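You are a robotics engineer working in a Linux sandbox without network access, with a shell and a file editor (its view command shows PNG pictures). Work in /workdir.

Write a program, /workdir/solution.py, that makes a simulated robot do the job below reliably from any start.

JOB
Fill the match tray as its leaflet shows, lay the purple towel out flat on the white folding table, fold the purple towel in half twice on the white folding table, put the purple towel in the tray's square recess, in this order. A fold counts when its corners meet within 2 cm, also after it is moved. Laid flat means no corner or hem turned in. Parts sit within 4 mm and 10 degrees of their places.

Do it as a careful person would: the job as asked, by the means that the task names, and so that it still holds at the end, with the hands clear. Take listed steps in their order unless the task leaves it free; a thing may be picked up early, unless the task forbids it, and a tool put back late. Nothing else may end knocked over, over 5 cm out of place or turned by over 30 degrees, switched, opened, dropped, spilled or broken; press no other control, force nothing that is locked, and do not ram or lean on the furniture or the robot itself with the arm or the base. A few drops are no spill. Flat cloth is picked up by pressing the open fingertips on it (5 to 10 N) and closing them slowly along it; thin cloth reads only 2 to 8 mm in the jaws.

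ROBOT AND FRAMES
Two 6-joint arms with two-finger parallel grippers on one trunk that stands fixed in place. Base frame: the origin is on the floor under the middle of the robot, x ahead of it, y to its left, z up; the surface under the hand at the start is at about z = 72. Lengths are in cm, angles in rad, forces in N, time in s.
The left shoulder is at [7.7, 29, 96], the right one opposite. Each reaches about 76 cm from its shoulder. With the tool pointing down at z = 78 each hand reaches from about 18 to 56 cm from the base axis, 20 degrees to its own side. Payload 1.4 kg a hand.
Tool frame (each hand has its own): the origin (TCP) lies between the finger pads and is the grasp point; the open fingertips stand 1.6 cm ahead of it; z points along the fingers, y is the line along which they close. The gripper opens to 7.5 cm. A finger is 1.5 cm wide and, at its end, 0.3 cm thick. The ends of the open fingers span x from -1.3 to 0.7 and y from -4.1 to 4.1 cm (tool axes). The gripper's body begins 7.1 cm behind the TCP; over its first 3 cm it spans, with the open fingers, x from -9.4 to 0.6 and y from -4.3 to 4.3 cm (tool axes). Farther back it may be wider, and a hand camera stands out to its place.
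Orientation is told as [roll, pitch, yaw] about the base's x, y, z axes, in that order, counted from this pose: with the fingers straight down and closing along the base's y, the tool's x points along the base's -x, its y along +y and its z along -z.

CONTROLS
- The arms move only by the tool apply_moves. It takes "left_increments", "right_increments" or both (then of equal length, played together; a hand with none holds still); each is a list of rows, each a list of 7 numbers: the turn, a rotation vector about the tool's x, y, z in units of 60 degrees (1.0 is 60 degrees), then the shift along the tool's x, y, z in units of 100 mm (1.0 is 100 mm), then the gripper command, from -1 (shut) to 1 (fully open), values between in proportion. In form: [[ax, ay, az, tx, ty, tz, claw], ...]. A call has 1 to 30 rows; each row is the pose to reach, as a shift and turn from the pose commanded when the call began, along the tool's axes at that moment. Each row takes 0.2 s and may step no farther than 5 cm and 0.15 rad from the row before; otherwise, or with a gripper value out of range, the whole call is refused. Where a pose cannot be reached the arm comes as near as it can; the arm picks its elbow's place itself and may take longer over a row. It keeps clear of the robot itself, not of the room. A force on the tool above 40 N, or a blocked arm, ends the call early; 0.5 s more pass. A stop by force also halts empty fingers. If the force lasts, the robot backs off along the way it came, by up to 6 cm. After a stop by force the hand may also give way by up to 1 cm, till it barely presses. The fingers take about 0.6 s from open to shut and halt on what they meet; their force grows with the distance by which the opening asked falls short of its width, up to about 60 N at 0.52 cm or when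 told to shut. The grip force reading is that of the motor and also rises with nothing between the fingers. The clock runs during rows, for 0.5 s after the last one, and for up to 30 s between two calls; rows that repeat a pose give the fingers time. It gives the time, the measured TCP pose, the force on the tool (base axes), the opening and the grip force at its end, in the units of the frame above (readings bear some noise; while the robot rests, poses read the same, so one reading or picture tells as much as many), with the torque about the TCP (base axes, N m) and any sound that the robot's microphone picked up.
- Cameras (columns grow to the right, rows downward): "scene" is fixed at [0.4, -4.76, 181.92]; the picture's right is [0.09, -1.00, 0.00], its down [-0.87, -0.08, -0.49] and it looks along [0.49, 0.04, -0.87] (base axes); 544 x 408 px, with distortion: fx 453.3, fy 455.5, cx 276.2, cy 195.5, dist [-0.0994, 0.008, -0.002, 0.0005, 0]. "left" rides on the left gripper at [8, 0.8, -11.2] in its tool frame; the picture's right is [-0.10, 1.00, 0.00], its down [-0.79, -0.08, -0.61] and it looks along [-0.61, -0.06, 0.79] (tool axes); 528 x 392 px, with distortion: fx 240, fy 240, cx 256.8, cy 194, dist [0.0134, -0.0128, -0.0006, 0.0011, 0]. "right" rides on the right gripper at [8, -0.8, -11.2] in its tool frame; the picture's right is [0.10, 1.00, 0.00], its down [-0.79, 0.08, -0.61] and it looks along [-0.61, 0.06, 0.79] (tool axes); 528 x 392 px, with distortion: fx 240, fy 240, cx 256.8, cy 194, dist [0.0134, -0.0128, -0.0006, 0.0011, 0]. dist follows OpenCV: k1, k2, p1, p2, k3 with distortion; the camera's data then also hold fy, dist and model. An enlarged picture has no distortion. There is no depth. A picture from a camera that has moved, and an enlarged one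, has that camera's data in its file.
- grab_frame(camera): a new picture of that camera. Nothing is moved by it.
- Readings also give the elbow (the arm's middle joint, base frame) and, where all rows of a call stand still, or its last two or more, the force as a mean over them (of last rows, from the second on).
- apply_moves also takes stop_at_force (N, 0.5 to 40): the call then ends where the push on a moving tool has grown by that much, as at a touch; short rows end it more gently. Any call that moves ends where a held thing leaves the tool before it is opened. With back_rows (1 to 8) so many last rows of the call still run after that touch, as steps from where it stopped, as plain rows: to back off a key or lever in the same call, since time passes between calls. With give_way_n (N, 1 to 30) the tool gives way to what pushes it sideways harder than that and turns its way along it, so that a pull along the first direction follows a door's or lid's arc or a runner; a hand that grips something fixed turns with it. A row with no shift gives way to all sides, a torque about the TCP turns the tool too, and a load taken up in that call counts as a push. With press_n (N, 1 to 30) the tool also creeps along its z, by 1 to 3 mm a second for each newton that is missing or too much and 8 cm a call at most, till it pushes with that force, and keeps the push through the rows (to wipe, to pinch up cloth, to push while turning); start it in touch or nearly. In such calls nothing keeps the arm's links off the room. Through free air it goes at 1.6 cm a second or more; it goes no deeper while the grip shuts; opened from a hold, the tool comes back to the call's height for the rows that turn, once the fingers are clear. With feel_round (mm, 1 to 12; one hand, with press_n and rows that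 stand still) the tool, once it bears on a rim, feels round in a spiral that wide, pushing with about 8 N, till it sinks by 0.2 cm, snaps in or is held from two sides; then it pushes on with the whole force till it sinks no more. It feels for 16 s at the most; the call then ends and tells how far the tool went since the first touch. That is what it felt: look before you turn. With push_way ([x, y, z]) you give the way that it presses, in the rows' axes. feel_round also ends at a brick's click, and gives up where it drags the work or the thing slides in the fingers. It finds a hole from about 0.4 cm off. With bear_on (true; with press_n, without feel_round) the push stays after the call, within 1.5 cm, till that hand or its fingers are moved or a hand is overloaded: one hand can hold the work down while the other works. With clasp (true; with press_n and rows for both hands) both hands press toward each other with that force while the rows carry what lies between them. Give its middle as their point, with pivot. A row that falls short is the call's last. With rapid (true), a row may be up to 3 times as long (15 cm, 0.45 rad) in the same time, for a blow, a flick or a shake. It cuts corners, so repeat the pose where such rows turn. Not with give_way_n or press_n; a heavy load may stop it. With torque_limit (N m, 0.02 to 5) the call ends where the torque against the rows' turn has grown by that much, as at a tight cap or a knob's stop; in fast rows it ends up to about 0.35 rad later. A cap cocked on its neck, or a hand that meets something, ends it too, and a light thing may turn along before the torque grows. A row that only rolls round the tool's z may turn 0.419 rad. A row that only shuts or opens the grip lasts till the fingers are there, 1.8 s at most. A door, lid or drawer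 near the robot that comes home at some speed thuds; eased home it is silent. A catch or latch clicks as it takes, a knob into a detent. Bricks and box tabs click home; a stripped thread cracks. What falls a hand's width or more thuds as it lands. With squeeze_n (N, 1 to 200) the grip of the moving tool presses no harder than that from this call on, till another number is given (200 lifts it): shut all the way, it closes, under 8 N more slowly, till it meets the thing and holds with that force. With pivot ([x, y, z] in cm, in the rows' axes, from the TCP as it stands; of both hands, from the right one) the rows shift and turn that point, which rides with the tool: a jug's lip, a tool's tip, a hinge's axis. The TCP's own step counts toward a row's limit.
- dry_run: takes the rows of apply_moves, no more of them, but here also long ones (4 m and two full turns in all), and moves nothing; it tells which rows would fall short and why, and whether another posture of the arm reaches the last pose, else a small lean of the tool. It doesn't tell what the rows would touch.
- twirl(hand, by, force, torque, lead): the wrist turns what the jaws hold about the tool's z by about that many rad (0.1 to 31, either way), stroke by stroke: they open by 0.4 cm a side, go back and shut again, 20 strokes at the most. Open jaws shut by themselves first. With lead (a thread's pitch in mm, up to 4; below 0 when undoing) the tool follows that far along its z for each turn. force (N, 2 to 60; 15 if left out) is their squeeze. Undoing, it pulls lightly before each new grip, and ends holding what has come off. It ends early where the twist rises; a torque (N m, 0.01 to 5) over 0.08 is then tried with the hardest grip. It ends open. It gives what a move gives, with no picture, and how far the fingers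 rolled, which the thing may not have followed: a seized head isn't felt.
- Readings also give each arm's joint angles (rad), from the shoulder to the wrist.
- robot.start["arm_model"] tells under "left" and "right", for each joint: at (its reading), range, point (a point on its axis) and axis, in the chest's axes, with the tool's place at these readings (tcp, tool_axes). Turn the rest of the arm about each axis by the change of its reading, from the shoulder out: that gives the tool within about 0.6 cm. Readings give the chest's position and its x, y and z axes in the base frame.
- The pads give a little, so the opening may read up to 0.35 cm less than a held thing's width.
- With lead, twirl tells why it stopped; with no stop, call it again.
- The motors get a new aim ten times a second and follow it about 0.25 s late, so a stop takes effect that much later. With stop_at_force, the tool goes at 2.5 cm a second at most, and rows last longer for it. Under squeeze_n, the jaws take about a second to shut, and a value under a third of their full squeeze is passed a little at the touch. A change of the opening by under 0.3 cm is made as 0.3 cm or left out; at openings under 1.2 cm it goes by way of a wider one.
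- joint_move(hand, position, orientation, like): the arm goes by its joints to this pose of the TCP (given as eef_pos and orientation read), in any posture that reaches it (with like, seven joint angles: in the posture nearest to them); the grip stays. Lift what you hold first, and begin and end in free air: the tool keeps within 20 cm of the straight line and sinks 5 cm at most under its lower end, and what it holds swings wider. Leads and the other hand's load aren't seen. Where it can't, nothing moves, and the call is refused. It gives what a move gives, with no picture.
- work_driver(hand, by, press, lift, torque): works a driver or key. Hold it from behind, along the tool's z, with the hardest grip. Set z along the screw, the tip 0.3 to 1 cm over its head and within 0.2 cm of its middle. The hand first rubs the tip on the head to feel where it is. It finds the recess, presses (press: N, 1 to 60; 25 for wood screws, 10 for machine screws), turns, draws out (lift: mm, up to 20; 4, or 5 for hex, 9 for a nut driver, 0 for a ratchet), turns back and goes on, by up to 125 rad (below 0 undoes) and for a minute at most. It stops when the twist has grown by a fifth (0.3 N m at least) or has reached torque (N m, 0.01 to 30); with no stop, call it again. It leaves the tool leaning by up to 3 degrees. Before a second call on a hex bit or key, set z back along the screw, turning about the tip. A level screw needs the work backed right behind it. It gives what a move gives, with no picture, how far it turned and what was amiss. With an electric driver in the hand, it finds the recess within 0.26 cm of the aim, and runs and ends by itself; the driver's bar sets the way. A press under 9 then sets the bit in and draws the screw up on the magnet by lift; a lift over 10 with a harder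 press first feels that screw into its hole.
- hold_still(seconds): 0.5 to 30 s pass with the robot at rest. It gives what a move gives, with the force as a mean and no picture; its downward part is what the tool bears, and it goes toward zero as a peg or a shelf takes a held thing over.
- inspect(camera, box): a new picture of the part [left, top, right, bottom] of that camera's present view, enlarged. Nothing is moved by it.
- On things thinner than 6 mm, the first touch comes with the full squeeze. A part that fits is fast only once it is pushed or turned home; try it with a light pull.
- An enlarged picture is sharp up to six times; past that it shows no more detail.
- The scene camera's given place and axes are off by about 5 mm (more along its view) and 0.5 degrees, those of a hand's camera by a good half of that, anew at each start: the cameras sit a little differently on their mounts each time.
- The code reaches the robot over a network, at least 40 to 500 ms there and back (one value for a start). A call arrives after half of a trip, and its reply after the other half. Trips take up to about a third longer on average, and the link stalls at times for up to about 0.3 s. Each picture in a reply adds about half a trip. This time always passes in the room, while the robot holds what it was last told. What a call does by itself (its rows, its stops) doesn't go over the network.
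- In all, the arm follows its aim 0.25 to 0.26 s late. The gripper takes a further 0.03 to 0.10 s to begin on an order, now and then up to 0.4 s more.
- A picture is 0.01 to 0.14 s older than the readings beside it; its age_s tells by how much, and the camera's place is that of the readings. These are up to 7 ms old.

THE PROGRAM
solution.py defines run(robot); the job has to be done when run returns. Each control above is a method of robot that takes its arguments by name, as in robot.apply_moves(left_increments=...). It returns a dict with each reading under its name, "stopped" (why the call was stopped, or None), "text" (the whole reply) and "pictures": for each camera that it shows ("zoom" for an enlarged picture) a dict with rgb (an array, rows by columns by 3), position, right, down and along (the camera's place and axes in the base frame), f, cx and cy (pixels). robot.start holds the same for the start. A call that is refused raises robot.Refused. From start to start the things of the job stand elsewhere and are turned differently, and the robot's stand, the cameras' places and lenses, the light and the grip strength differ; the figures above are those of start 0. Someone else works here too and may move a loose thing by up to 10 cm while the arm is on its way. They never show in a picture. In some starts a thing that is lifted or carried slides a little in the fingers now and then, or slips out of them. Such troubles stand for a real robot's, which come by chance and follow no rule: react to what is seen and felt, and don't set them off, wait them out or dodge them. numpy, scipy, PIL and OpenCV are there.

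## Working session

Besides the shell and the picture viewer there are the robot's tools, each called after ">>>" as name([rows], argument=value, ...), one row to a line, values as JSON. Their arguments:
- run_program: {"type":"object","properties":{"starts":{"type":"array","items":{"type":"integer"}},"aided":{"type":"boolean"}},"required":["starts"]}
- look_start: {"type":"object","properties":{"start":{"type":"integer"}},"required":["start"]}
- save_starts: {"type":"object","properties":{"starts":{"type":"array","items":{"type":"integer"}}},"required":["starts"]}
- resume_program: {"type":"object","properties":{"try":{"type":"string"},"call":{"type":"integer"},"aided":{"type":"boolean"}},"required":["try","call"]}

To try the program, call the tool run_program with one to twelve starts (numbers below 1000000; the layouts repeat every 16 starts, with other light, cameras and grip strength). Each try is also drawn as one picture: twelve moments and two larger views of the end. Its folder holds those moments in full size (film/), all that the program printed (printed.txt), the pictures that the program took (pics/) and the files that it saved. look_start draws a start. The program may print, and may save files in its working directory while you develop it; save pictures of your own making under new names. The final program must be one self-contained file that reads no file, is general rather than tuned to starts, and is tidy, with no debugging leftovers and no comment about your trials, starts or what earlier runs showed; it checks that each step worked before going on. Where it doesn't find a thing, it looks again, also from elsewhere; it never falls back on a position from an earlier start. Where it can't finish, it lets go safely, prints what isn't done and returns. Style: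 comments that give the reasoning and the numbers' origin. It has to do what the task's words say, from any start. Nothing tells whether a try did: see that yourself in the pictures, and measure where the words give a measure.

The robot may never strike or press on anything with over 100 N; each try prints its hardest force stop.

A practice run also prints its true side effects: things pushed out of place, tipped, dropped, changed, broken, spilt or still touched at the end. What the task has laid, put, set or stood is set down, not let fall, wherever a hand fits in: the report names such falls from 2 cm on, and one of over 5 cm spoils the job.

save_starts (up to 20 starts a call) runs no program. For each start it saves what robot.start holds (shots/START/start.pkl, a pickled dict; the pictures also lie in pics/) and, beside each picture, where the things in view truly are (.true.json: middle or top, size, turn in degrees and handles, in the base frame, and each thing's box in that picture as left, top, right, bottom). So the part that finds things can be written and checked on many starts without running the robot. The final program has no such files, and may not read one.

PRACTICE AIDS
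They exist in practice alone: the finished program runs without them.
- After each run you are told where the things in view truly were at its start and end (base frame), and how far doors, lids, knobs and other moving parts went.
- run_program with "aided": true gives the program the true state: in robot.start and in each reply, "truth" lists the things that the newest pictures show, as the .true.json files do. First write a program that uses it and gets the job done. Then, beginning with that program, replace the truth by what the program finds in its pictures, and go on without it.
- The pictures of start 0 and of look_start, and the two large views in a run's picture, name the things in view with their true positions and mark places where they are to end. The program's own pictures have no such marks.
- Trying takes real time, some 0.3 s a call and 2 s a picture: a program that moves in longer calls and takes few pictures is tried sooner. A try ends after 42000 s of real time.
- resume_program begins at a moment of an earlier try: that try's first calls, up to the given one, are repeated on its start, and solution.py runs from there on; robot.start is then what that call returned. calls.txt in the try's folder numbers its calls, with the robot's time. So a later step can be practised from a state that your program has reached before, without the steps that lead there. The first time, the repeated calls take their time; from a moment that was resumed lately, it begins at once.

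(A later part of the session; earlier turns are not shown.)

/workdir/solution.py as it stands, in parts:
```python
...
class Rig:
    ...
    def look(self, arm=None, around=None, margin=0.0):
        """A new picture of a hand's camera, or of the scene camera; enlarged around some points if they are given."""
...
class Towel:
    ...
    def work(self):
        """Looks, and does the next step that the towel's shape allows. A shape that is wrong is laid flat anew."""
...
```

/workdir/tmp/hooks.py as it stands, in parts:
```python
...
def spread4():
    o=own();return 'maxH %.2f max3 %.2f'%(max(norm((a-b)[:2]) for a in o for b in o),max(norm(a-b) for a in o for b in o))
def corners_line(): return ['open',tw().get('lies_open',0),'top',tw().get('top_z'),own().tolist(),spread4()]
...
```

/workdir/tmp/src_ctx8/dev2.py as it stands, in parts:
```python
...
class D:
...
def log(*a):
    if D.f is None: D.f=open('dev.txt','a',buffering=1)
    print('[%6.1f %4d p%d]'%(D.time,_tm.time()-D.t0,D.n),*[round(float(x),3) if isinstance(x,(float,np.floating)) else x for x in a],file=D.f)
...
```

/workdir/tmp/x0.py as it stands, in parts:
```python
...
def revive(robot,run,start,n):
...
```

```bash
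cd /workdir && cat src/10_base.py src/60_outline.py src/90_main.py
```

```text
"""Fill the match tray, lay the towel flat, fold it twice and put it in the tray's recess.

Lengths are in cm and angles in rad, in the base frame. The program first calibrates both arms and all three
cameras on the empty tray. After that it finds every thing afresh before it touches it, and looks at the result
of every step.
"""
import copy
import functools
import heapq
import itertools
import math

import cv2
import numpy as np
from scipy.ndimage import gaussian_filter1d, minimum_filter1d
from scipy.optimize import least_squares
from scipy.spatial.distance import cdist
from scipy.spatial.transform import Rotation

TABLE = 72.0                        # height of the table top, as the task gives it
UP = np.array([0.0, 0.0, 1.0])
DOWN = np.diag([-1.0, 1.0, -1.0])   # the tool's axes with the fingers straight down
SIDES = ('left', 'right')
DEG = math.pi / 180


class Trouble(Exception):
    """A step did not work out; the text says which."""


# ---------------------------------------------------------------------------------------------------- geometry

def norm(v):
    return float(np.linalg.norm(v))


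def unit(v):
    return np.asarray(v, float) / max(norm(v), 1e-9)


def wrap(angle, period=2 * math.pi):
    return (angle + period / 2) % period - period / 2


def rot(vector):
    return cv2.Rodrigues(np.array(vector, float))[0]


def rotvec(matrix):
    return Rotation.from_matrix(matrix).as_rotvec()


def at(point, z):
    """The point moved to the height z."""
    return np.array([point[0], point[1], z], float)


def heading(v):
    return math.atan2(v[1], v[0])


def toward(angle):
    return np.array([math.cos(angle), math.sin(angle), 0.0])


def attitude(yaw, tilt=0.0):
    """Tool axes with the jaws level, the fingers leaning by tilt from straight down toward the heading yaw."""
    return rot([0, 0, yaw]) @ rot([0, -tilt, 0]) @ DOWN


def hand_yaw(R):
    return heading(R[:, 1]) - math.pi / 2


# -------------------------------------------------------------------------------------------------- kinematics
# The lengths and ranges are those of robot.start["arm_model"], put into closed form: turret, shoulder, elbow,
# wrist pitch, wrist swing and roll. The TCP lies HAND_OFFSET beside the roll axis.

SHOULDER = {'left': np.array([6.0, 30.0, 96.0]), 'right': np.array([6.0, -30.0, 96.0])}
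TURRET, UPPER, FORE, FORE_BEND, WRIST, HAND, HAND_OFFSET = 2.0, 26.4, 25.23, 0.2403, 7.4, 16.63, 4.4
LIMITS = np.array([[-2.5, 2.5], [-1.535, 2.059], [0.035, 3.054], [-1.535, 1.535], [-1.535, 1.535], [-2.059, 2.059]])


def solve(side, p, R):
    """The joint angles for a tool pose, and how far the arm is stretched (1 is straight)."""
    x, z = R[:, 0], R[:, 2]
    w = p - HAND_OFFSET * x - HAND * z - SHOULDER[side]
    turret = math.atan2(w[1], w[0])
    c, s = math.cos(turret), math.sin(turret)
    pitch = math.atan2(z[0] * c + z[1] * s, z[2]) % (2 * math.pi)
    swing = math.asin(max(-1.0, min(1.0, z[1] * c - z[0] * s)))
    r = w[0] * c + w[1] * s - TURRET - WRIST * math.sin(pitch)
    h = w[2] - WRIST * math.cos(pitch)
    d = math.hypot(r, h)
    bend = math.acos(max(-1.0, min(1.0, (d * d - UPPER ** 2 - FORE ** 2) / (2 * UPPER * FORE))))
    shoulder = math.atan2(r, h) - math.atan2(FORE * math.sin(bend), UPPER + FORE * math.cos(bend))
    elbow = bend + FORE_BEND
    axis = np.array([c * math.cos(pitch), s * math.cos(pitch), -math.sin(pitch)])
    roll = math.atan2(-(axis @ R[:, 1]), axis @ x)
    return np.array([turret, shoulder, elbow, wrap(pitch - shoulder - elbow), swing, roll]), d / (UPPER + FORE)


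def skeleton(side, q):
    """Shoulder, elbow, wrist, the root of the hand and the TCP as points, and the tool's axes."""
    out = toward(q[0])
    points = [SHOULDER[side] + TURRET * out]
    for length, angle in (UPPER, q[1]), (FORE, q[1] + q[2] - FORE_BEND), (WRIST, q[1] + q[2] + q[3]):
        points.append(points[-1] + length * (out * math.sin(angle) + UP * math.cos(angle)))
    R = rot([0, 0, q[0]]) @ rot([0, q[1] + q[2] + q[3], 0]) @ rot([-q[4], 0, 0]) @ rot([0, 0, q[5]])
    return np.array(points + [points[-1] + HAND * R[:, 2] + HAND_OFFSET * R[:, 0]]), R


def forward(side, q):
    points, R = skeleton(side, q)
    return points[-1], R


def ease(t):
    return 0.3 * t + 0.7 * t * t * (3 - 2 * t)


def glide(start, end, step=3.0, rows=1):
    """Rows (place, axes, opening) along the straight line between two such poses, eased at both ends.

    step is the mean travel in a row of 0.2 s; the ease makes the fastest row 1.35 times as long.
    """
    turn = rotvec(start[1].T @ end[1])
    n = max(rows, math.ceil(norm(end[0] - start[0]) / step), math.ceil(norm(turn) / min(0.095, step / 15)))
    return [(start[0] + t * (end[0] - start[0]), start[1] @ rot(t * turn), start[2] + t * (end[2] - start[2]))
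            for t in ease(np.arange(1, n + 1) / n)]


# ---------------------------------------------------------------------------------------------------- pictures

def table_white(rgb):
    """The colour of the white table in a picture, which is the largest bright grey thing in it."""
    pixels = rgb.reshape(-1, 3).astype(np.float32)
    low, high = pixels.min(1), pixels.max(1)
    return np.median(pixels[(low >= np.percentile(low, 80)) & (high - low < 0.3 * high)], 0)


def sample(image, pixels, outside=0.0):
    """The image's values at pixel positions of any shape."""
    flat = np.asarray(pixels, np.float32).reshape(-1, 2)
    count = len(flat)
    grid = np.resize(flat, (count // 1000 + 1, 1000, 2))    # remap takes no more than 32767 columns
    values = cv2.remap(image, grid[..., 0], grid[..., 1], cv2.INTER_LINEAR, borderValue=(outside,) * 3)
    return values.reshape((-1,) + image.shape[2:])[:count].reshape(np.shape(pixels)[:-1] + image.shape[2:])


def ramp(values, low, high):
    return np.clip((values - low) / (high - low), 0, 1)


class View:
    """A picture, scaled so that the table is white (1, 1, 1), with the place c and the axes R of its camera."""

    def __init__(self, picture, white):
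        self.rgb = picture['rgb'].astype(np.float32) / white
        self.size = np.array(self.rgb.shape[1::-1])
        self.c = np.array(picture['position'], float)
        u, _, v = np.linalg.svd(np.array([picture['right'], picture['down'], picture['along']], float).T)
        self.R = u @ v
        self.f = float(picture['f'])
        self.K = np.array([[self.f, 0, picture['cx']], [0, picture.get('fy', self.f), picture['cy']], [0, 0, 1.0]])
        self.dist = np.array(picture.get('dist', np.zeros(5)), float)
        self.smooth = cv2.GaussianBlur(self.rgb, (0, 0), 0.7)
        self.hsv = cv2.cvtColor(self.smooth, cv2.COLOR_RGB2HSV)
        self.hidden = np.zeros(self.rgb.shape[:2], np.uint8)    # where the robot itself is in the way

    def moved(self, change):
        """The same picture, its camera turned by change[:3] and shifted by change[3:]."""
        other = copy.copy(self)
        other.R, other.c = rot(change[:3]) @ self.R, self.c + change[3:6]
        return other

    def project(self, points):
        q = (np.asarray(points, float) - self.c) @ self.R
        depth = np.maximum(q[..., 2], 0.5)
        x, y = q[..., 0] / depth, q[..., 1] / depth
        if self.dist.any():
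            k1, k2, p1, p2, k3 = self.dist
            r2 = np.minimum(x * x + y * y, 2.2)     # outside the picture the lens polynomial folds back
            g = 1 + r2 * (k1 + r2 * (k2 + r2 * k3))
            x, y = x * g + 2 * p1 * x * y + p2 * (r2 + 2 * x * x), y * g + p1 * (r2 + 2 * y * y) + 2 * p2 * x * y
        return np.stack([self.K[0, 0] * x + self.K[0, 2], self.K[1, 1] * y + self.K[1, 2]], -1)

    def rays(self, pixels):
        pixels = np.asarray(pixels, float)
        flat = cv2.undistortPoints(pixels.reshape(-1, 1, 2).copy(), self.K, self.dist)[:, 0]
        rays = np.c_[flat, np.ones(len(flat))] @ self.R.T
        return (rays / np.linalg.norm(rays, axis=1, keepdims=True)).reshape(pixels.shape[:-1] + (3,))

    def on_plane(self, pixels, z):
        rays = self.rays(pixels)
        return self.c + rays * ((z - self.c[2]) / np.minimum(rays[..., 2], -1e-3))[..., None]

    def shows(self, pixels, margin=3):
        return ((pixels >= margin) & (pixels <= self.size - 1 - margin)).all(-1)

    def scale(self, point):
        """Pixels per cm at a point."""
        return self.f / max((np.asarray(point) - self.c) @ self.R[:, 2], 1.0)

    def tint(self, hue, spread, saturation, value=0.15):
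        """0 to 1 for each pixel: its hue is within spread of hue (degrees), and it is that vivid and bright."""
        h, s, v = cv2.split(self.hsv)
        return (ramp(abs(wrap(h - hue, 360)), spread + 2, spread - 2) * ramp(s, saturation - 0.06, saturation + 0.06)
                * ramp(v, value - 0.04, value + 0.04)).astype(np.float32)


class Chart:
    """A square grid on a level plane, to look at pictures from straight above. Rows go along x, columns along y."""

    def __init__(self, low, high, cell):
        self.low, self.cell = np.array(low[:2], float), cell
        axes = [np.arange(low[i], high[i], cell) for i in (0, 1)]
        self.xy = np.stack(np.meshgrid(*axes, indexing='ij'), -1)

    def draw(self, view, image, z, outside=0.0):
        return sample(image, view.project(np.dstack([self.xy, np.full(self.xy.shape[:2], z)])), outside)

    def pixels(self, points):
        return ((np.asarray(points)[..., :2] - self.low) / self.cell)[..., ::-1]

    def places(self, pixels):
        return np.asarray(pixels, float)[..., ::-1] * self.cell + self.low


# ---------------------------------------------------------------------------------------------- seeing the towel

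TOWEL, LAYER = 25.8, 0.55   # the towel's side and thickness, measured in pictures


def cross(a, b):
    return a[..., 0] * b[..., 1] - a[..., 1] * b[..., 0]


def line_through(points):
    """The best line through points in the plane: its middle, its way from first to last, and their scatter about it."""
    middle = points.mean(0)
    _, spread, axes = np.linalg.svd(points - middle, full_matrices=False)
    return middle, axes[0] * np.sign(axes[0] @ (points[-1] - points[0])), spread[1] / math.sqrt(len(points))


def square_about(middle, half, yaw=0.0, count=2):
    """A grid of count by count points that fills a level square."""
    shares = np.linspace(-half, half, count)
    return middle + np.array([(x, y, 0) for x in shares for y in shares]) @ rot([0, 0, yaw]).T


def towel_middle(view):
    """The middle of the largest purple patch in a picture, as a list of one point or of none."""
    chart = Chart((10, -70), (85, 80), 0.5)
    mask = (chart.draw(view, purple(view), TABLE + 1.0) > 0.5).astype(np.uint8)
    blobs = cv2.findContours(mask, cv2.RETR_EXTERNAL, cv2.CHAIN_APPROX_SIMPLE)[0]
    area, middle = max(map(hull_area, blobs), key=lambda blob: blob[0], default=(0, None))
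    return [at(chart.places(middle), TABLE)] if area * chart.cell ** 2 > 25 else []


class Outline:
    """The towel's footprint around middle: points 1 mm apart, counter-clockwise, and which of them are in plain sight."""

    def __init__(self, views, middle, half, layers=1):
        chart, self.ground, self.layers = Chart(middle - half, middle + half, 0.07), middle[2], layers
        cloth = unseen = 1.0
        # A place lies under the cloth if its foot and its top look purple in every picture that shows them.
        # That leaves out the cloth's sides, and much of what a heap hides behind itself.
        levels = self.ground + 0.05, self.ground + layers * LAYER
        for view in views:
            tint, hidden = purple(view), cv2.dilate(view.hidden, np.ones((5, 5), np.uint8)).astype(np.float32)
            blind = np.maximum(*(chart.draw(view, hidden, z, 1.0) for z in levels))
            cloth = np.minimum(cloth, np.maximum(blind, np.minimum(*(chart.draw(view, tint, z) for z in levels))))
            unseen = np.minimum(unseen, blind)
        unseen[[0, -1]] = unseen[:, [0, -1]] = 1
        mask = ((cloth > 0.5) & (unseen < 0.5)).astype(np.uint8)
        contours = cv2.findContours(mask, cv2.RETR_EXTERNAL, cv2.CHAIN_APPROX_NONE)[0]
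        contour = max(contours, key=cv2.contourArea, default=np.zeros((1, 1, 2), np.int32))
        rough = gaussian_filter1d(chart.places(contour[:, 0]), 1.0, axis=0, mode='wrap')
        way = np.r_[0, np.linalg.norm(np.diff(rough, axis=0), axis=1).cumsum()]
        self.points = np.array([np.interp(np.arange(0, way[-1] + 0.05, 0.1), way, k) for k in rough.T]).T
        self.seen = sample(cv2.dilate(unseen, np.ones((5, 5), np.uint8)), chart.pixels(self.points)) == 0
        self.area, self.middle = cv2.contourArea(contour) * chart.cell ** 2, at(self.points.mean(0), self.ground)
        tangents = np.roll(self.points, -3, 0) - np.roll(self.points, 3, 0)
        self.normals = tangents[:, ::-1] * [1, -1] / np.maximum(np.linalg.norm(tangents, axis=1, keepdims=True), 1e-6)

    def rim(self, point, outward):
        """How far beyond a point lies the edge that faces outward; None if none is seen within 2.5 cm."""
        offsets = self.points - point[:2]
        beyond = offsets @ outward[:2]
        near = self.seen & (abs(cross(offsets, outward)) < 0.6) & (abs(beyond) < 2.5) & (self.normals @ outward[:2] > 0.7)
        return float(np.median(beyond[near])) if near.sum() > 3 else None

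    def locate(self, point, sides, aside=0.0):
        """Finds a corner or a place on a hem again near where it is expected, given which ways its edges face; or None.

        With aside, the first edge is measured that far from the corner, and the second may be out of sight.
        """
        for back in 3.0, 1.4:
            steps = []
            for side, distance in zip(sides, (aside or back, back)):
                steps.append(self.rim(point - distance * (sum(sides) - side), side))
                point = point + (steps[-1] or 0.0) * side
        return None if None in steps[:1 if aside else 2] else point

    def oblong(self):
        """The corners of the straight-sided figure that the towel makes, counter-clockwise; None if it makes none.

        A corner that is turned in by 2 cm each way leaves the figure's corner 1.4 cm outside the cloth.
        """
        if self.area < 80:
            return None
        box = cv2.boxPoints(cv2.minAreaRect(self.points.astype(np.float32))).astype(float)
        box = box[::int(np.sign(cross(box[1] - box[0], box[2] - box[1])))]
        lines = []
        for a, b in zip(box, np.roll(box, -1, 0)):
            share = (self.points - a) @ (b - a) / norm(b - a) ** 2
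            own = self.seen & (abs(share - 0.5) < 0.42) & (cross(self.normals, unit(b - a)) > 0.7)
            if own.sum() < 3 * norm(b - a):
                return None
            lines.append(line_through(self.points[own]))
        corners = np.array([a + u * cross(b - a, v) / cross(u, v)
                            for (a, u, _), (b, v, _) in zip(lines, lines[1:] + lines[:1])])
        self.missing = np.linalg.norm(self.points[:, None] - corners, axis=-1).min(0).max()
        self.wavy = max(line[2] for line in lines)
        # In a stack each layer has its own corners, which makes the figure less neat.
        neat = self.missing < 0.95 + 0.2 * self.layers and self.wavy < 0.33 + 0.07 * self.layers
        return np.c_[corners, np.full(4, self.ground)] if neat else None

    def tips(self):
        """Where the outline comes to a point, as {index: (likeness to one of the towel's corners, place, sides)}.

        Folds make such points too, but theirs are rounded, or are not square.
        """
        points, count, found = self.points, len(self.points), {}
        before, after = (np.roll(points, k, 0) - points for k in (9, -9))
        angle = np.arctan2(cross(after, before), (after * before).sum(1)) % (2 * math.pi)
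        for i in np.flatnonzero((angle == minimum_filter1d(angle, 25, mode='wrap')) & (angle < 150 * DEG)):
            legs = [(i + sign * np.arange(3, 17)) % count for sign in (1, -1)]
            if self.seen[np.r_[i, legs[0][:8], legs[1][:8]]].all():
                (a, u, bent_a), (b, v, bent_b) = (line_through(points[leg]) for leg in legs)
                blunt = norm(a + u * cross(b - a, v) / max(cross(u, v), 0.2) - points[i])
                askew = math.asin(np.clip(u @ v, -1, 1))
                likeness = math.exp(-(askew / (18 * DEG)) ** 2 - (blunt / 0.25) ** 2 - ((bent_a + bent_b) / 0.06) ** 2)
                found[i] = likeness, at(points[i], self.ground), [toward(heading(-u - v) + k * math.pi / 4) for k in (1, -1)]
        return found

    def hem(self, start, sense):
        """For how many points the outline runs straight from one of them, forward (sense 1) or backward (-1)."""
        run = self.points[(start + sense * np.arange(round(10 * TOWEL) + 15)) % len(self.points)] - self.points[start]
        # A hem that lies flat bows by 3 percent at most.
        return next((n - 5 for n in range(30, len(run), 5)
                     if abs(cross(run[:n], unit(run[n]))).max() > 0.3 + 0.002 * n), len(run))


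# ------------------------------------------------------------------------------------------------------ the job

STEPS = ('fill the tray', 'lay the towel flat', 'fold it in half', 'fold it in half again', 'put it in the recess')


def review(table):
    """Looks into the tray once more. A part that no picture shows in its seat counts as not seated again."""
    unseen = table.parts
    views = itertools.chain(*(table.views_of(table.tray.point(u, 0), 30, 16) for u in (10, 15)))
    while unseen and (view := next(views, None)):
        unseen = [part for part in unseen if not check_seated(table, view, part)]
    for part in unseen:
        part.centre, part.likeness = None, 0.0
    return not unseen


def run(robot):
    rig, towel, undone = Rig(robot), None, STEPS
    try:
        table = Table(rig, calibrate(rig))
        fill_tray(table)
        undone, towel = STEPS[1:], Towel(table)
        towel.work()
        undone, towel = STEPS[:1], None
        if not review(table):
            fill_tray(table)
        print('The job is done.')
    except (Trouble, robot.Refused) as trouble:
        if towel and towel.folds is not None:
            undone = undone[towel.folds + 1:]
        print(f'Stopped, because {trouble}. Not done: {", ".join(undone)}.')
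    rig.park(*rig.arms.values())
```

```bash
cd /workdir && cat src/20_rig.py
```

```text
# ------------------------------------------------------------------------------------------------------ the rig

OPEN = 7.5
# Friction holds a joint until its command leads the reading by this much, going down and going up
# (measured with small steps of each joint; the values are kept up to date as the arm moves).
DEAD_BAND = np.array([[-4.5, -16.0, -9.0, -9.0, -9.0, -6.0], [4.5, 11.5, 7.0, 8.0, 9.0, 6.0]]) / 1000
STIFFNESS = np.array([60.0, 61.0, 60.0, 19.0, 19.0, 19.0])     # N m per rad of lead, from pressing on the table
# Against its readings each arm's mount is pitched up, and its joints sag by as much. The readings are true at one
# pose, with the fingers down and this far from the shoulder. All three were measured with pictures and touches.
MOUNT, SAG, TRUE_AT = rot([0, -1.4 * DEG, 0]), np.array([0, 1.25, 0.4, -0.4, 0, 0]) * DEG, np.array([34.0, 0.0, -2.0])
# The outline of an open finger in the tool's axes, measured on enlarged side views of the gripper:
# z, the least and the greatest x, and the thickness there.
FINGER = np.array([[1.6, -0.45, 0.65, 0.3], [-1.0, -2.9, 0.7, 0.8], [-3.0, -4.8, 0.75, 1.5], [-4.2, -6.3, 0.8, 1.9],
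                   [-5.3, -9.5, 0.8, 2.2], [-6.3, -9.5, 0.8, 2.3]])
TIP = FINGER[0, 0]


def finger_corners(opening, sign):
    return np.array([[x, sign * (opening / 2 + y), z] for z, x0, x1, thick in FINGER for x in (x0, x1)
                     for y in (0, thick)])


class Arm:
    """One arm. Its poses are true ones: the readings plus the joint offsets and the shift found by calibration."""

    def __init__(self, side, start):
        self.side = side
        self.trim(SAG, 0.0)
        self.band = DEAD_BAND.copy()
        self.opening = OPEN
        self.take(start)
        self.picture = start['pictures'][side]
        self.white = table_white(self.picture['rgb'])
        view = View(self.picture, self.white)
        p, R = self.command = forward(side, self.read)
        self.eye, self.eye_axes = self.given_eye = (view.c - p) @ R, R.T @ view.R
        self.command_known = False

    def take(self, reply):
        """Keeps a reply's readings. The tool's pose has more digits than the joint angles, so they come from it."""
        R = Rotation.from_euler('xyz', reply[self.side + '_orientation']).as_matrix() @ DOWN
        self.read = solve(self.side, np.array(reply[self.side + '_eef_pos'], float), R)[0]
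        self.gap = float(reply[self.side + '_finger_gap'])
        self.force = np.array(reply.get(self.side + '_mean force', reply[self.side + '_ft_force']), float)

    def trim(self, offset, error):
        """Sets the joints' offsets, and the shift that leaves only this error where the readings are true."""
        home = SHOULDER[self.side] + TRUE_AT
        self.offset = offset
        self.shift = home + error - MOUNT @ forward(self.side, solve(self.side, home, DOWN)[0] + offset)[0]

    def skeleton(self, read):
        points, R = skeleton(self.side, read + self.offset)
        return points @ MOUNT.T + self.shift, MOUNT @ R

    def pose_at(self, read):
        points, R = self.skeleton(read)
        return points[-1], R

    def joints(self, p, R):
        """What the joints read at a true pose, and how far the arm is stretched there."""
        q, stretch = solve(self.side, (p - self.shift) @ MOUNT, MOUNT.T @ R)
        return q - self.offset, stretch

    @property
    def pose(self):
        return (*self.pose_at(self.read), self.opening)

    def slack(self, p, R):
        """How far (rad) a pose is from the nearest joint limit or from the straight arm; below 0 it is out of reach."""
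        q, stretch = self.joints(p, R)
        return min((q - LIMITS[:, 0]).min(), (LIMITS[:, 1] - q).min(), (0.995 - stretch) * 8)

    def eased(self, p, R):
        """The axes R, with the fingers leaning outward as much more as the wrist's range and the arm's length need."""
        for _ in range(25):
            q, stretch = self.joints(p, R)
            excess = max((q[3] - LIMITS[3, 1] + 0.03) / 3, (stretch - 0.993) * 2)
            if excess < 3e-4:
                break
            R = rot(min(excess, 0.1) * toward(q[0] - math.pi / 2)) @ R
        return R

    def pushing(self, p, R, force):
        """The pose to ask for so that the tool, stopped at (p, R), pushes with this force. The joints are springs."""
        q = self.joints(p, R)[0]
        levers = np.array([self.pose_at(q + 1e-4 * joint)[0] - self.pose_at(q)[0] for joint in np.eye(6)]) / 1e-2
        return self.pose_at(q + levers @ force / STIFFNESS)

    def path(self, *stops, step=3.0, rows=1):
        """Rows from the present pose through the stops, each (place, axes) or (place, axes, opening)."""
        result = [self.pose]
        for stop in stops:
            result += glide(result[-1], (np.asarray(stop[0], float), *stop[1:], result[-1][2])[:3], step, rows)
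        return result[1:]

    def swing(self, p, R, opening=None, start=None):
        """Rows to a pose with all joints turning evenly, for long ways through free air."""
        start = start or self.pose
        q0, q1 = (self.joints(place, self.eased(place, axes))[0] for place, axes in (start[:2], (p, R)))
        coarse = [self.pose_at(q0 + t * (q1 - q0)) for t in np.linspace(0, 1, 7)]
        n = math.ceil(sum(max(norm(b[0] - a[0]) / 3.4, norm(rotvec(a[1].T @ b[1])) / 0.1)
                          for a, b in zip(coarse, coarse[1:]))) + 1
        poses = [self.pose_at(q0 + ease(t) * (q1 - q0)) for t in np.arange(1, n + 1) / n]
        floor = min(start[0][2], p[2])
        return [(at(place, max(place[2], floor)), axes, start[2] if opening is None else opening) for place, axes in poses]

    def commands(self, rows):
        """The poses to command for these rows: each joint leads by its dead band in the way that it turns."""
        low, high = self.band
        lead = np.clip(solve(self.side, *self.command)[0] - self.read, low, high)
        before, result = self.read, []
        for p, R, opening in rows:
            q = self.joints(p, self.eased(p, R))[0]
            lead = np.clip(lead + (q - before) / 0.003 * (high - low), low, high)
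            result.append((*forward(self.side, np.clip(q + lead, *(0.995 * LIMITS.T))), opening))
            before = q
        return result

    def learn(self, before):
        """After a free move, what a joint still lags behind its command is the edge of its dead band."""
        lead = solve(self.side, *self.command)[0] - self.read
        for j, moved in enumerate(self.read - before):
            edge = int(moved > 0)
            if 0.003 < abs(moved) < 0.12 and abs(lead[j] - self.band[edge, j]) < 0.008:
                self.band[edge, j] += 0.35 * (lead[j] - self.band[edge, j])

    def camera(self, p, R, view=None):
        """A view (by default a blank one) with its camera where it is when the tool has this pose."""
        view = copy.copy(view or View(self.picture, self.white))
        view.c, view.R = p + R @ self.eye, R @ self.eye_axes
        return view

    def finger_mask(self, view, grow=0.15):
        """Where the fingers and the gripper's body cover a picture of this hand, with a margin of grow cm."""
        mask = np.zeros(view.rgb.shape[:2], np.uint8)
        local = self.camera(np.zeros(3), np.eye(3), view)
        body = np.array(list(itertools.product((-9.5, 0.9), (-6.5, 6.5), (-6.0, -9.0))))
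        pieces = [finger_corners(self.gap, sign)[i:i + 8] for sign in (-1, 1) for i in range(0, 20, 4)]
        for corners in pieces + [body]:
            cv2.fillConvexPoly(mask, cv2.convexHull(np.round(local.project(corners)).astype(np.int32)), 1)
        size = 2 * round(grow * local.scale(np.zeros(3))) + 1
        return cv2.dilate(mask, np.ones((size, size), np.uint8))


class Rig:
    """The robot: two arms and three cameras."""

    def __init__(self, robot):
        self.robot = robot
        self.arms = {side: Arm(side, robot.start) for side in SIDES}
        picture = robot.start['pictures']['scene']
        self.white = table_white(picture['rgb'])
        self.scene = View(picture, self.white)

    def take(self, reply):
        for arm in self.arms.values():
            arm.take(reply)
        return reply

    def move(self, paths, touching=False, **options):
        """Plays the rows of one or both arms, {arm: rows}. Returns why it stopped early, or None."""
        count = max(len(rows) for rows in paths.values())
        tracks = {arm: [(*arm.command, arm.opening)] + arm.commands(rows + rows[-1:] * (count - len(rows)))
                  for arm, rows in paths.items()}
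        i = 1
        while i < len(next(iter(tracks.values()))):
            # The lead can make a row longer than the 5 cm and 0.15 rad allowed; such rows are halved.
            if any(norm(t[i][0] - t[i - 1][0]) > 4.9 or norm(rotvec(t[i][1].T @ t[i - 1][1])) > 0.135
                   for t in tracks.values()):
                for track in tracks.values():
                    track.insert(i, halfway(track[i - 1], track[i]))
            else:
                i += 1
        before = {arm: arm.read for arm in paths}
        done = 1
        while done < i:
            # A call ends after 30 rows, or at 1.4 rad from its start, where turn vectors begin to overstate a step.
            end = done + 1
            while end < min(i, done + 30) and all(norm(rotvec(t[done - 1][1].T @ t[end][1])) < 1.4
                                                  for t in tracks.values()):
                end += 1
            stopped = self.play({arm: track[done:end] for arm, track in tracks.items()}, touching, options)
            if stopped:
                return stopped
            done = end
        if not touching:
            for arm in paths:
                arm.learn(before[arm])
        return None

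    def play(self, tracks, touching, options):
        for arm, track in tracks.items():
            p0, R0 = arm.command
            options = {**options, arm.side + '_increments': [
                [*map(float, rotvec(R0.T @ R) / (60 * DEG)), *map(float, (p - p0) @ R0 / 10),
                 float(np.clip(2 * opening / OPEN - 1, -1, 1))] for p, R, opening in track]}
        stopped = self.take(self.robot.apply_moves(**options))['stopped']
        for arm, track in tracks.items():
            arm.command, arm.opening = track[-1][:2], track[-1][2]
            if not touching and abs(solve(arm.side, *arm.command)[0] - arm.read).max() > 0.08:
                stopped = stopped or 'fell short'
        for arm in tracks:
            if stopped:
                # The robot has changed the commanded pose by itself; it lies near the reading.
                arm.command, arm.command_known = forward(arm.side, arm.read + arm.band.mean(0)), False
        return stopped

    def renew(self, arm):
        """Makes the commanded pose known exactly, by commanding the present one outright. For free air only."""
        if not arm.command_known:
            p, R = forward(arm.side, arm.read)
            angles = Rotation.from_matrix(R @ DOWN).as_euler('xyz')
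            try:
                self.take(self.robot.joint_move(hand=arm.side, position=p.tolist(), orientation=angles.tolist()))
            except self.robot.Refused:
                return
            arm.command, arm.command_known = (p, R), True

    def settle(self, arm, p, R, within=0.15, tries=2):
        """Trims the last millimetres that friction has left."""
        for _ in range(tries):
            now = arm.pose
            if norm(now[0] - p) < within and norm(rotvec(now[1].T @ R)) < 0.02:
                break
            self.move({arm: arm.path((p, R), step=0.6, rows=2)})

    def look(self, arm=None, around=None, margin=0.0):
        """A new picture of a hand's camera, or of the scene camera; enlarged around some points if they are given."""
        name = arm.side if arm else 'scene'
        whole = arm.camera(*arm.pose[:2]) if arm else self.scene
        box = None
        if around is not None:
            pixels = np.clip(whole.project(np.reshape(around, (-1, 3))), 0, whole.size)
            grow = margin * whole.scale(np.reshape(around, (-1, 3)).mean(0))
            # Enlarging adds detail up to six times; the box gets the picture's own shape and stays inside it.
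            half = max(((np.ptp(pixels, axis=0) / 2 + grow) / whole.size).max(), 0.5 / 6) * whole.size
            if half[0] < 0.42 * whole.size[0]:
                middle = np.clip((pixels.min(0) + pixels.max(0)) / 2, half, whole.size - half)
                box = [int(round(value)) for value in (*(middle - half), *(middle + half))]
        if box:
            picture = self.robot.inspect(camera=name, box=box)['pictures']['zoom']
        else:
            picture = self.robot.grab_frame(camera=name)['pictures'][name]
        view = View(picture, arm.white if arm else self.white)
        if arm:
            # An arm may still be settling when its move has ended, so the picture's own reading counts.
            R = view.R @ arm.given_eye[1].T
            arm.read = solve(arm.side, view.c - R @ arm.given_eye[0], R)[0]
            whole = arm.camera(*arm.pose[:2], view)
        view.c, view.R = whole.c, whole.R
        view.hidden = arm.finger_mask(view) if arm else self.arms_mask(view)
        return view

    def arms_mask(self, view, postures=None):
        """Where the arms cover a scene picture, drawn as rows of balls that hold links, motors and hand cameras."""
        mask = np.zeros(view.rgb.shape[:2], np.uint8)
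        for arm, read in (postures or {arm: arm.read for arm in self.arms.values()}).items():
            points, R = arm.skeleton(read)
            tcp = points[-1]
            links = [(points[0] - 10 * UP, points[0], 4.5), (points[0], points[1], 5.0), (points[1], points[2], 6.0),
                     (points[2], points[3], 6.0), (points[3], tcp + R @ [-4.4, 0, -8], 4.0),
                     (tcp + R @ [-4.4, 0, -5], tcp + R @ [-4.4, 0, -8], 7.0), (tcp + R @ [0, 4, 1], tcp + R @ [0, -4, 1], 1.5),
                     (tcp + R @ [-4.4, 0, -12.5], tcp + R @ [8.8, 0, -12.1], 2.0)]
            for a, b, radius in links:
                beads = np.linspace(a, b, 2 + int(2 * norm(b - a) / radius))
                for bead, pixel in zip(beads, np.clip(view.project(beads), -9000, 9000).astype(int).tolist()):
                    if unit(bead - view.c) @ view.R[:, 2] > 0.4:
                        cv2.circle(mask, pixel, int(min(radius * view.scale(bead), 2000)) + 1, 1, -1)
        return mask

    def park(self, *arms, clear=None):
        """Swings arms out to their own sides; given points, to where they hide the least of the ground between them."""
        paths = {}
        for arm in arms:
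            yaws = np.array([70, 40, 5, 120] if clear is not None else [70]) * DEG * (1 if arm.side == 'left' else -1)
            poses = [(at(SHOULDER[arm.side] + 26 * toward(yaw), 97.0), attitude(yaw, 10 * DEG)) for yaw in yaws]
            if clear is not None:
                ground = np.zeros(self.scene.rgb.shape[:2], np.uint8)
                cv2.fillConvexPoly(ground, cv2.convexHull(self.scene.project(clear).astype(np.int32)), 1)
                poses.sort(key=lambda pose: round(
                    20 * (ground & self.arms_mask(self.scene, {arm: arm.joints(*pose)[0]})).sum()
                    / max(ground.sum(), 1)))
            if norm(poses[0][0] - arm.pose[0]) > 2:
                paths[arm] = self.over(arm, *poses[0])
        if paths:
            self.move(paths)

    def over(self, arm, p, R, opening=None, height=85.0):
        """Rows that rise to a height above everything on the table, swing across and come straight down to a pose."""
        def aloft(place, axes):
            stops = [place + max(0.0, height - place[2]) * way_up(axes)]
            if stops[0][0] < 32 and stops[0][2] < 92:
                stops.append(np.array([32, *stops[0][1:]]))     # the hand turns only where it can't meet the shelf
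            return stops

        start, p = arm.pose, np.asarray(p, float)
        if norm((p - start[0])[:2]) < 3 and norm(rotvec(R.T @ start[1])) < 0.2:
            return arm.path((p, R, start[2] if opening is None else opening))
        rows = arm.path(*[(stop, start[1]) for stop in aloft(*start[:2]) if norm(stop - start[0]) > 1])
        *down, top = [p] + [stop for stop in aloft(p, R) if norm(stop - p) > 0.5]
        rows += arm.swing(top, R, opening, rows[-1] if rows else None)
        for stop in reversed(down):
            rows += glide(rows[-1], (stop, R, rows[-1][2]), 2.5, 2)
        return rows

    def go(self, arm, p, R, opening=None, height=85.0):
        """Takes one arm to a pose by way of free air, after parking the other one."""
        self.park(*(other for other in self.arms.values() if other is not arm))
        self.renew(arm)
        return self.move({arm: self.over(arm, p, R, opening, height)})

    def grip(self, openings, rows=1, **options):
        """Moves only the fingers, {arm: opening}."""
        return self.play({arm: [(*arm.command, opening)] * rows for arm, opening in openings.items()}, True, options)


def way_up(R):
    """The step for each cm of rise: straight up, but out from under the shelf if the fingers lean toward the robot."""
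    return np.array([max(0.0, R[0, 2] / R[2, 2]), 0.0, 1.0])


def halfway(a, b):
    return (a[0] + b[0]) / 2, a[1] @ rot(rotvec(a[1].T @ b[1]) / 2), b[2]
```

```bash
cd /workdir && cat src/dev2.py tmp/hooks.py tmp/x0.py tmp/x1.py tmp/e8.py tmp/ed.py build.sh; cat tmp/fo.py
```

```text
# ---- development hooks (logging only)
import pickle as _pk, time as _tm, os as _os, sys as _sys, traceback as _tb
np.set_printoptions(precision=2, suppress=True, linewidth=190)
class D:
    t0=_tm.time(); n=0; truth={}; rig=None; time=0; tag=''; f=None
START=int(_os.getcwd().rsplit('start',1)[-1]) if 'start' in _os.getcwd() else -1
def log(*a):
    if D.f is None: D.f=open('dev.txt','a',buffering=1)
    print('[%6.1f %4d p%d]'%(D.time,_tm.time()-D.t0,D.n),*[round(float(x),3) if isinstance(x,(float,np.floating)) else x for x in a],file=D.f)
class _Spy:
    def __init__(s,robot):
        s._r=robot; s.start=robot.start; s.Refused=robot.Refused; s._note(robot.start)
    def _note(s,r):
        D.time=r.get('time',D.time)
        for t in r.get('truth') or []: D.truth[t['name']]=t
        if r.get('stopped'): log('STOPPED',r['stopped'])
        D.last=r
        return r
    def __getattr__(s,k):
        f=getattr(s._r,k)
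        return lambda **kw: s._note(f(**kw))
_init=Rig.__init__
def _i(self,robot):
    _init(self,_Spy(robot)); D.rig=self
Rig.__init__=_i
_look=Rig.look
def _l(self,arm=None,*a,**k):
    v=_look(self,arm,*a,**k)
    _os.makedirs('v',exist_ok=True)
    white=arm.white if arm else self.white
    d={k:x for k,x in v.__dict__.items() if k not in('rgb','hsv','smooth','hidden')}
    d.update(png=cv2.imencode('.png',np.round(v.rgb*white).astype('u1'))[1],hid=cv2.imencode('.png',v.hidden)[1],white=white,cam=arm.side if arm else 'scene',
             tag=D.tag or _sys._getframe(1).f_code.co_name,truth=dict(D.truth),time=D.time,
             arms={s:dict(read=x.read,offset=x.offset,shift=x.shift,eye=x.eye,eye_axes=x.eye_axes,gap=x.gap,opening=x.opening,force=x.force) for s,x in self.arms.items()})
    _pk.dump(d,open('v/%03d.pkl'%D.n,'wb')); v.number=D.n; D.n+=1
    return v
Rig.look=_l
NAMES={'white ball':'white match ball','red ball':'red match ball','yellow ball':'yellow match ball','blue chalk':'blue match chalk','green chalk':'green match chalk','timer':'sand shot timer','pick':'capped tip pick','shaper':'round tip shaper'}
def spy(owner,name,fmt=None):
    f=owner[name] if isinstance(owner,dict) else getattr(owner,name)
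    def g(*a,**k):
        try: r=f(*a,**k)
        except Exception as e:
            log(name,'RAISED',repr(e)); raise
        try: log(name,*(fmt(r,*a,**k) if fmt else [r]))
        except Exception as e: log(name,'fmt error',repr(e))
        return r
    if isinstance(owner,dict): owner[name]=g
    else: setattr(owner,name,g)
G=globals()
spy(Tray,'fit',lambda r,s,v,*a:['q',r[1],'dc',r[0].c-v.c,'dR',rotvec(r[0].R@v.R.T)/DEG])
spy(G,'fingertips',lambda r,rig,arm:[arm.side,r and (r[2]-r[0].project(r[1])).ravel()/r[0].scale(r[1][0])])
spy(G,'adjust',lambda r,rig,*a:['tray',r.centre,r.yaw/DEG,*[(a.offset/DEG,a.shift,a.eye) for a in rig.arms.values()]])
def _terr(part,c):
    t=D.truth.get(NAMES[part.name]); return None if t is None or c is None else np.array(c)-t['centre']
spy(G,'plan',lambda r,t,p:[p.name,'cost',r[0],r[1].side,'take yaw/tilt',heading(-r[2][:,0])/DEG,math.asin(r[2][2,0]*-1)/DEG,'seat' if r[4] is None else r[4],'put',heading(-r[3][:,0])/DEG,math.asin(r[3][2,0]*-1)/DEG])
spy(G,'close_look',lambda r,t,a,p:[r,p.centre,'vs truth',_terr(p,p.centre)])
spy(G,'take_part',lambda r,t,a,p,R:[r and r[0],'gap',a.gap])
spy(G,'sight_seat',lambda r,t,a,p,h:['foot off',p.centre-p.height/2*p.axes[:,2]-r[0],'true',_trueoff(p)-p.height/2*(p.axes[:,2]-UP)-1.4*UP,'lean',p.axes[:2,2]/DEG])
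spy(G,'seat_in_pocket',lambda r,t,a,p,h,*k:[r,'foot z',(a.pose[0]+a.pose[1]@h[0])[2]-p.height/2-TRAY_TOP,'F',a.force])
_move=Rig.move
def _m(self,paths,*a,**k):
    r=_move(self,paths,*a,**k);f=_sys._getframe(1)
    if f.f_code.co_name=='push':
        L=f.f_back.f_locals;log('      push',np.array([L['low'],L['aside'],UP])@(L['where']()-L['mouth']),'F',np.array([L['low'],L['aside'],UP])@L['arm'].force)
    return r
Rig.move=_m
spy(G,'check_seated',lambda r,t,a,p:[r,'true off',_trueoff(p),D.truth.get(NAMES[p.name],{}).get('tilt')])
spy(Table,'search',lambda r,t,w:[[(p.name,round(p.likeness,2),None if p.centre is None else round(norm(_terr(p,p.centre)[:2]),1) if _terr(p,p.centre) is not None else '?') for p in w]])
def _trueoff(p):
    T=D.truth.get('wooden match tray');t=D.truth.get(NAMES[p.name])
    return None if not(T and t) else np.array(t['centre'])-p.seat(Tray(*T['centre'][:2],(T['yaw']+90)*DEG))
_play=Rig.play
def _p(self,tracks,touching,options):
    r=_play(self,tracks,touching,options)
    if r: log('PLAY STOP',r,[(a.side,a.pose[0],t[-1][0]) for a,t in tracks.items()])
    return r
Rig.play=_p
_pfit=Part.fit
def _pf(self,view,c,ax,*a):
    r=_pfit(self,view,c,ax,*a)
    if _sys._getframe(1).f_code.co_name not in('pale_sightings','<genexpr>'): log('   pfit',self.name,'q',r[2],'d',r[0]-c)
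    return r
Part.fit=_pf

def tw(): return D.truth.get('purple towel',{})
def own(): return np.array(tw().get('own_corners',np.zeros((4,3))),float)
def tilt_of(R): return round(hand_yaw(R)/DEG),round(math.asin(-R[2,0])/DEG)
def spread4():
    o=own();return 'maxH %.2f max3 %.2f'%(max(norm((a-b)[:2]) for a in o for b in o),max(norm(a-b) for a in o for b in o))
def corners_line(): return ['open',tw().get('lies_open',0),'top',tw().get('top_z'),own().tolist(),spread4()]
_oblong=Outline.oblong
def _ob(r):
    c=_oblong(r);f=c is not None and Figure(c);o=own()
    log('   outline area %.0f seen %.2f miss %.2f wavy %.2f'%(r.area,r.seen.mean(),getattr(r,'missing',9),getattr(r,'wavy',9)),f and (np.array(f.depths),np.array(f.widths)),
        'err',f and np.array([np.linalg.norm((o-k)[:,:2],axis=1).min() for k in c]))
    return c
Outline.oblong=_ob
spy(Towel,'see',lambda r,s:['folds',s.folds,bool(r[0]),[round(h[0],2) for h in sorted(r[1],reverse=True)[:4]],'\n      TRUE',*corners_line()])
spy(Towel,'find_site',lambda r,s:[r.middle,heading(r.ahead)/DEG])
spy(Towel,'plan_spread',lambda r,s,h:[[(len(g.sides),g.point[:2]) for g in h],r and ['cost',round(float(r[0]),1),'way',r[5][0].round(1),[(a.side,tilt_of(r[1][a]),tilt_of(r[2][a])) for a in r[1]]]])
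spy(Grasp,'found_by',lambda r,s,rig,arm:[arm.side,s.point,r and r.point-s.point,'to true',r and (lambda d:d[np.linalg.norm(d[:,:2],axis=1).argmin()])(own()-r.point)])
spy(G,'pinch',lambda r,rig,g,ax:[[(a.side,tilt_of(ax[a]),'gap',round(a.gap,2),'tip',tip_of(a),'bite',r[a]) for a in r]])
spy(G,'follow',lambda r,rig,curve,rows,start=0,end=1.:[rows,[(a.side[0],tip_of(a),'off',tip_of(a)-s[0],round(a.gap,2)) for a,s in curve(end).items()]])
spy(Towel,'fold');spy(Towel,'put_down');spy(Towel,'spread');spy(G,'review')
spy(Towel,'stowed',lambda r,s:[r,'END',s.table.tray.local(own()).round(1).tolist(),spread4(),'top',tw().get('top_z'),'\n     CORNERS',*corners_line()])
_move2=Rig.move
def _m2(self,paths,*a,**k):
    r=_move2(self,paths,*a,**k);f=_sys._getframe(1)
    if f.f_code.co_name in('pinch','release'):
        for arm in paths:
            g=f.f_locals['grasps'][arm];R=f.f_locals['axes'][arm];p,Q,_=arm.pose
            fi=g.finger(R,arm.gap);fo=fi*[1,-1,1];i,o=p+Q@fi-g.point,p+Q@fo-g.point
            log('      ',f.f_code.co_name,arm.side[0],'inner %.2f z %.2f outer %.2f z %.2f gap %.2f'%(i@g.inward,i[2],o@g.inward,o[2],arm.gap),'F',arm.force)
    return r
Rig.move=_m2
_follow=follow
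def follow(rig,curve,rows,start=0.,end=1.):
    _follow(rig,curve,rows,start,end)
    who=_sys._getframe(1).f_code.co_name
    if SHOTS and (who=='stow' or who=='fold' and rows in(4,7) or who=='spread' and rows in(18,)):
        D.tag=who+' %d'%rows
        arms=list(curve(0))
        if who=='stow' or who=='fold': [rig.look(a,[tip_of(a)],8) for a in arms]
        if who!='fold' and rows>10: rig.look(None,[tip_of(a)-8*UP for a in arms],20)
        D.tag='';log('   own',own().tolist(),spread4())
SHOTS=True

# ---- resume harness
def revive(robot,run,start,n):
    class F: pass
    f=F();f.start=_pk.load(open('/workdir/shots/%d/start.pkl'%start,'rb'));f.Refused=robot.Refused
    rig=Rig(f);rig.robot=_Spy(robot)
    d=_pk.load(open('/workdir/runs/%03d_start%d/v/%03d.pkl'%(run,start,n),'rb'));assert d['cam']=='scene'
    rig.scene.c,rig.scene.R=d['c'],d['R']
    for s,a in rig.arms.items():
        for k in('offset','shift','eye','eye_axes','opening'): setattr(a,k,d['arms'][s][k])
    rig.take(rig.robot.hold_still(seconds=0.5))
    for a in rig.arms.values(): a.command=forward(a.side,a.read);rig.renew(a)
    t=d['truth']['wooden match tray'];tray=Tray(*t['centre'][:2],(t['yaw']+90)*DEG);table=Table(rig,tray)
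    for p in table.parts: p.centre,p.axes,p.seated=p.seat(tray),tray.axes,True
    w=Towel.__new__(Towel);w.table,w.rig=table,rig;w.hands=dict(zip(rig.arms.values(),(1,-1)));w.tried=[];w.folds=None
    w.middle=at(d['truth']['purple towel']['centre'],TABLE);w.site=Figure.upright(w.middle,TOWEL/2,0.)
    return w
def peek(rig,label,arm=None,point=None):
    D.tag=label
    if arm: rig.look(arm,[tip_of(arm) if point is None else point],7)
    else: rig.look()
    D.tag='';log('PEEK',label,own().tolist())
    return own()
def run(robot):
    try: experiment(robot)
    except Exception as e: log(_tb.format_exc());print('error',repr(e))

def close(rig,arm,g,R,variant):
    like=g
    def stop(opening,lift): return (*g.pose(R,max(opening,g.shut),lift),opening)
    def pressing(opening,share,lift=0.): return (*arm.pushing(*stop(opening,lift)[:2],-share*PRESS*UP),opening)
    approach(rig,{arm:stop(g.wide,HOVER)})
    g=g.found_by(rig,arm)
    rig.move(in_step({arm:stop(g.wide,1.3)},1.6),touching=True);trim(rig,{arm:stop(g.wide,1.3)})
    rig.move(in_step({arm:stop(g.wide,.3)},.4),touching=True)
    rig.move({arm:[pressing(g.wide,s) for s in(0,.35,.7,1)]},touching=True)
    if variant=='plain': plan=[(o,1,0) for o in np.linspace(g.wide,1.3,7)[1:]]+[(0,1,0)]*3
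    if variant=='turn': plan=[(2.95,1,0),(2.6,1,0),(2.6,0,0),(2.6,0,.5),(2.25,0,1.0),(1.9,0,1.4),(1.6,0,1.5),(1.3,0,1.3),(1.3,0,.8),(1.3,0,.3),(1.3,.5,0),(1.3,1,0)]+[(0,1,0)]*3
    if variant=='late': plan=[(o,1,0) for o in np.linspace(g.wide,1.7,6)[1:]]+[(1.7,0,0),(1.7,0,.6),(1.7,0,1.2),(1.3,0,1.6),(1.3,0,1.6),(1.3,0,1.),(1.3,0,.4),(1.3,.5,0),(1.3,1,0)]+[(0,1,0)]*3
    rig.move({arm:[pressing(*x) for x in plan]},True,squeeze_n=200)
    return g
def experiment(robot):
    w=revive(robot,15,10,67);rig=w.rig;L,Rr=rig.arms.values()
    fig,_=w.see()
    def test(arm,g,variant):
        R=min(g.stances(w.table,arm,10),key=lambda s:s[0])[2]
        g=close(rig,arm,g,R,variant);k=np.linalg.norm(own()-g.point,axis=1).argmin()
        t=tip_of(arm);rig.move({arm:arm.path((arm.pose[0]+2*UP,arm.pose[1]),step=.8)},touching=True)
        o=peek(rig,variant,arm);log('RESULT',variant,arm.side,'corner',k+1,'gap',arm.gap,'corner-tip',o[k]-tip_of(arm))
        rig.move({arm:arm.path((arm.pose[0]-1.8*UP,arm.pose[1]),step=.8)},touching=True)
        release(rig,{arm:g},{arm:R});o=peek(rig,variant+' rel',arm,g.point);log('RESULT   after',o[k]-g.point)
        return g,R,k
    def iron(arm,g,R,k,secs):
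        pt=g.point+.9*g.inward+.3*UP;p,Q=tip_pose(arm,pt,R)
        rig.move({arm:arm.path((*tip_pose(arm,g.point+2.5*g.inward+2.5*UP,R),0.),(*tip_pose(arm,g.point+2.3*g.inward+.9*UP,R),0.),(p+.5*UP,Q,0.),step=.8)+[(*arm.pushing(p,Q,-s*8*UP),0.) for s in(0,.5,1,1)]},touching=True)
        rig.take(rig.robot.hold_still(seconds=secs));o=peek(rig,'pressed',arm);log('RESULT   pressed',o[k]-g.point,arm.force)
        rig.move({arm:arm.path((p+5*UP,Q,3.),step=1.)},touching=True);o=peek(rig,'ironed',arm,g.point);log('RESULT   ironed',secs,o[k]-g.point)
    x=test(L,fig.grasp(1,1),'plain');iron(L,*x,1);iron(L,*x,10)
    test(Rr,fig.grasp(1,-1),'turn')
    test(Rr,fig.grasp(-1,-1),'late')

CLOTH_ONLY=(4,5,12,20,21,28,36,37,44,52,53,60)
ROUNDS=9
if START in CLOTH_ONLY:
    def fill_tray(table): table.search(table.parts)
    def review(table): return True
_run=run
def run(robot):
    try: _run(robot)
    except Exception as e:
        log(_tb.format_exc()); print('error',repr(e))
    D.rig.look();log('FINAL CORNERS',*corners_line());print(spread4())
def sub(path,old,new,count=1):
    path='/workdir/src/'+path;s=open(path).read()
    assert old in s,(path,old[:60])
    open(path,'w').write(s.replace(old,new) if count==0 else s.replace(old,new,count))
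def between(path,a,b,new):
    path='/workdir/src/'+path;s=open(path).read();i=s.index(a);j=s.index(b,i) if b else len(s)
    open(path,'w').write(s[:i]+new+s[j:])
B,R,T,P,F,C,M,DV='10_base.py','20_rig.py','30_tray.py','40_parts.py','50_fill.py','60_cloth.py','90_main.py','dev2.py'
#!/bin/bash
# usage: build.sh files...
cat "$@" > /workdir/solution.py
# fo.py RUN starts: corner offsets after each fold / stow, in the towel's axes (ahead,left), relative to the bottom near-right corner
import sys,re,numpy as np
np.set_printoptions(precision=1,suppress=True,linewidth=200,floatmode='fixed',sign=' ')
for s in sys.argv[2:]:
    L=open(f'/workdir/runs/{sys.argv[1]}_start{s}/dev.txt').read().split('\n');last=None;n=0;pend=False
    for i,l in enumerate(L):
        if '] fold True' in l: pend=True;n+=1
        if 'TRUE open' in l or 'CORNERS' in l:
            o=np.array(eval(re.search(r'(\[\[.*\]\])',l)[1]));op=float(l.split('open')[1].split()[0])
            if op>0.93:
                m=o.mean(0);e=[o[1]-o[0],o[2]-o[1]];a=max([k*x for x in e for k in(1,-1)],key=lambda x:x[0]);a=a/np.linalg.norm(a);lf=np.cross([0,0,1],a);A=np.array([a,lf,[0,0,1]])
                idx={(i,j):int((o@(i*a+j*lf)).argmax()) for i in(1,-1) for j in(1,-1)};order=[idx[-1,-1],idx[1,-1],idx[1,1],idx[-1,1]];n=0;o0=o
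            elif pend or 'CORNERS' in l:
                p=(o[order]-[0,0,72.3])@A.T
                if n==1: print(s,'fold1 R',p[1]-p[0],'L',p[2]-p[3],'moved',((o-o0)[order]@A.T)[[0,3],:2].ravel())
                else: print(s,'  fold2' if pend else '  later',*(q-p[0]*[1,1,0] for q in p),'max %.2f'%max(np.hypot(*(x-y)[:2]) for x in p for y in p))
            pend=False
```

```bash
cd /workdir && cat > tmp/x2.py <<'EOF'

ROUNDS=3
def experiment(robot):
    w=revive(robot,15,10,67)
    try: w.work()
    finally:
        D.rig.look();log('FINAL CORNERS',*corners_line());print(spread4())
EOF
./build.sh src/[1-9]0_*.py src/dev2.py tmp/hooks.py tmp/x0.py tmp/x2.py; python3 -c "import ast;ast.parse(open('solution.py').read())"
```

```text
(no output)
```

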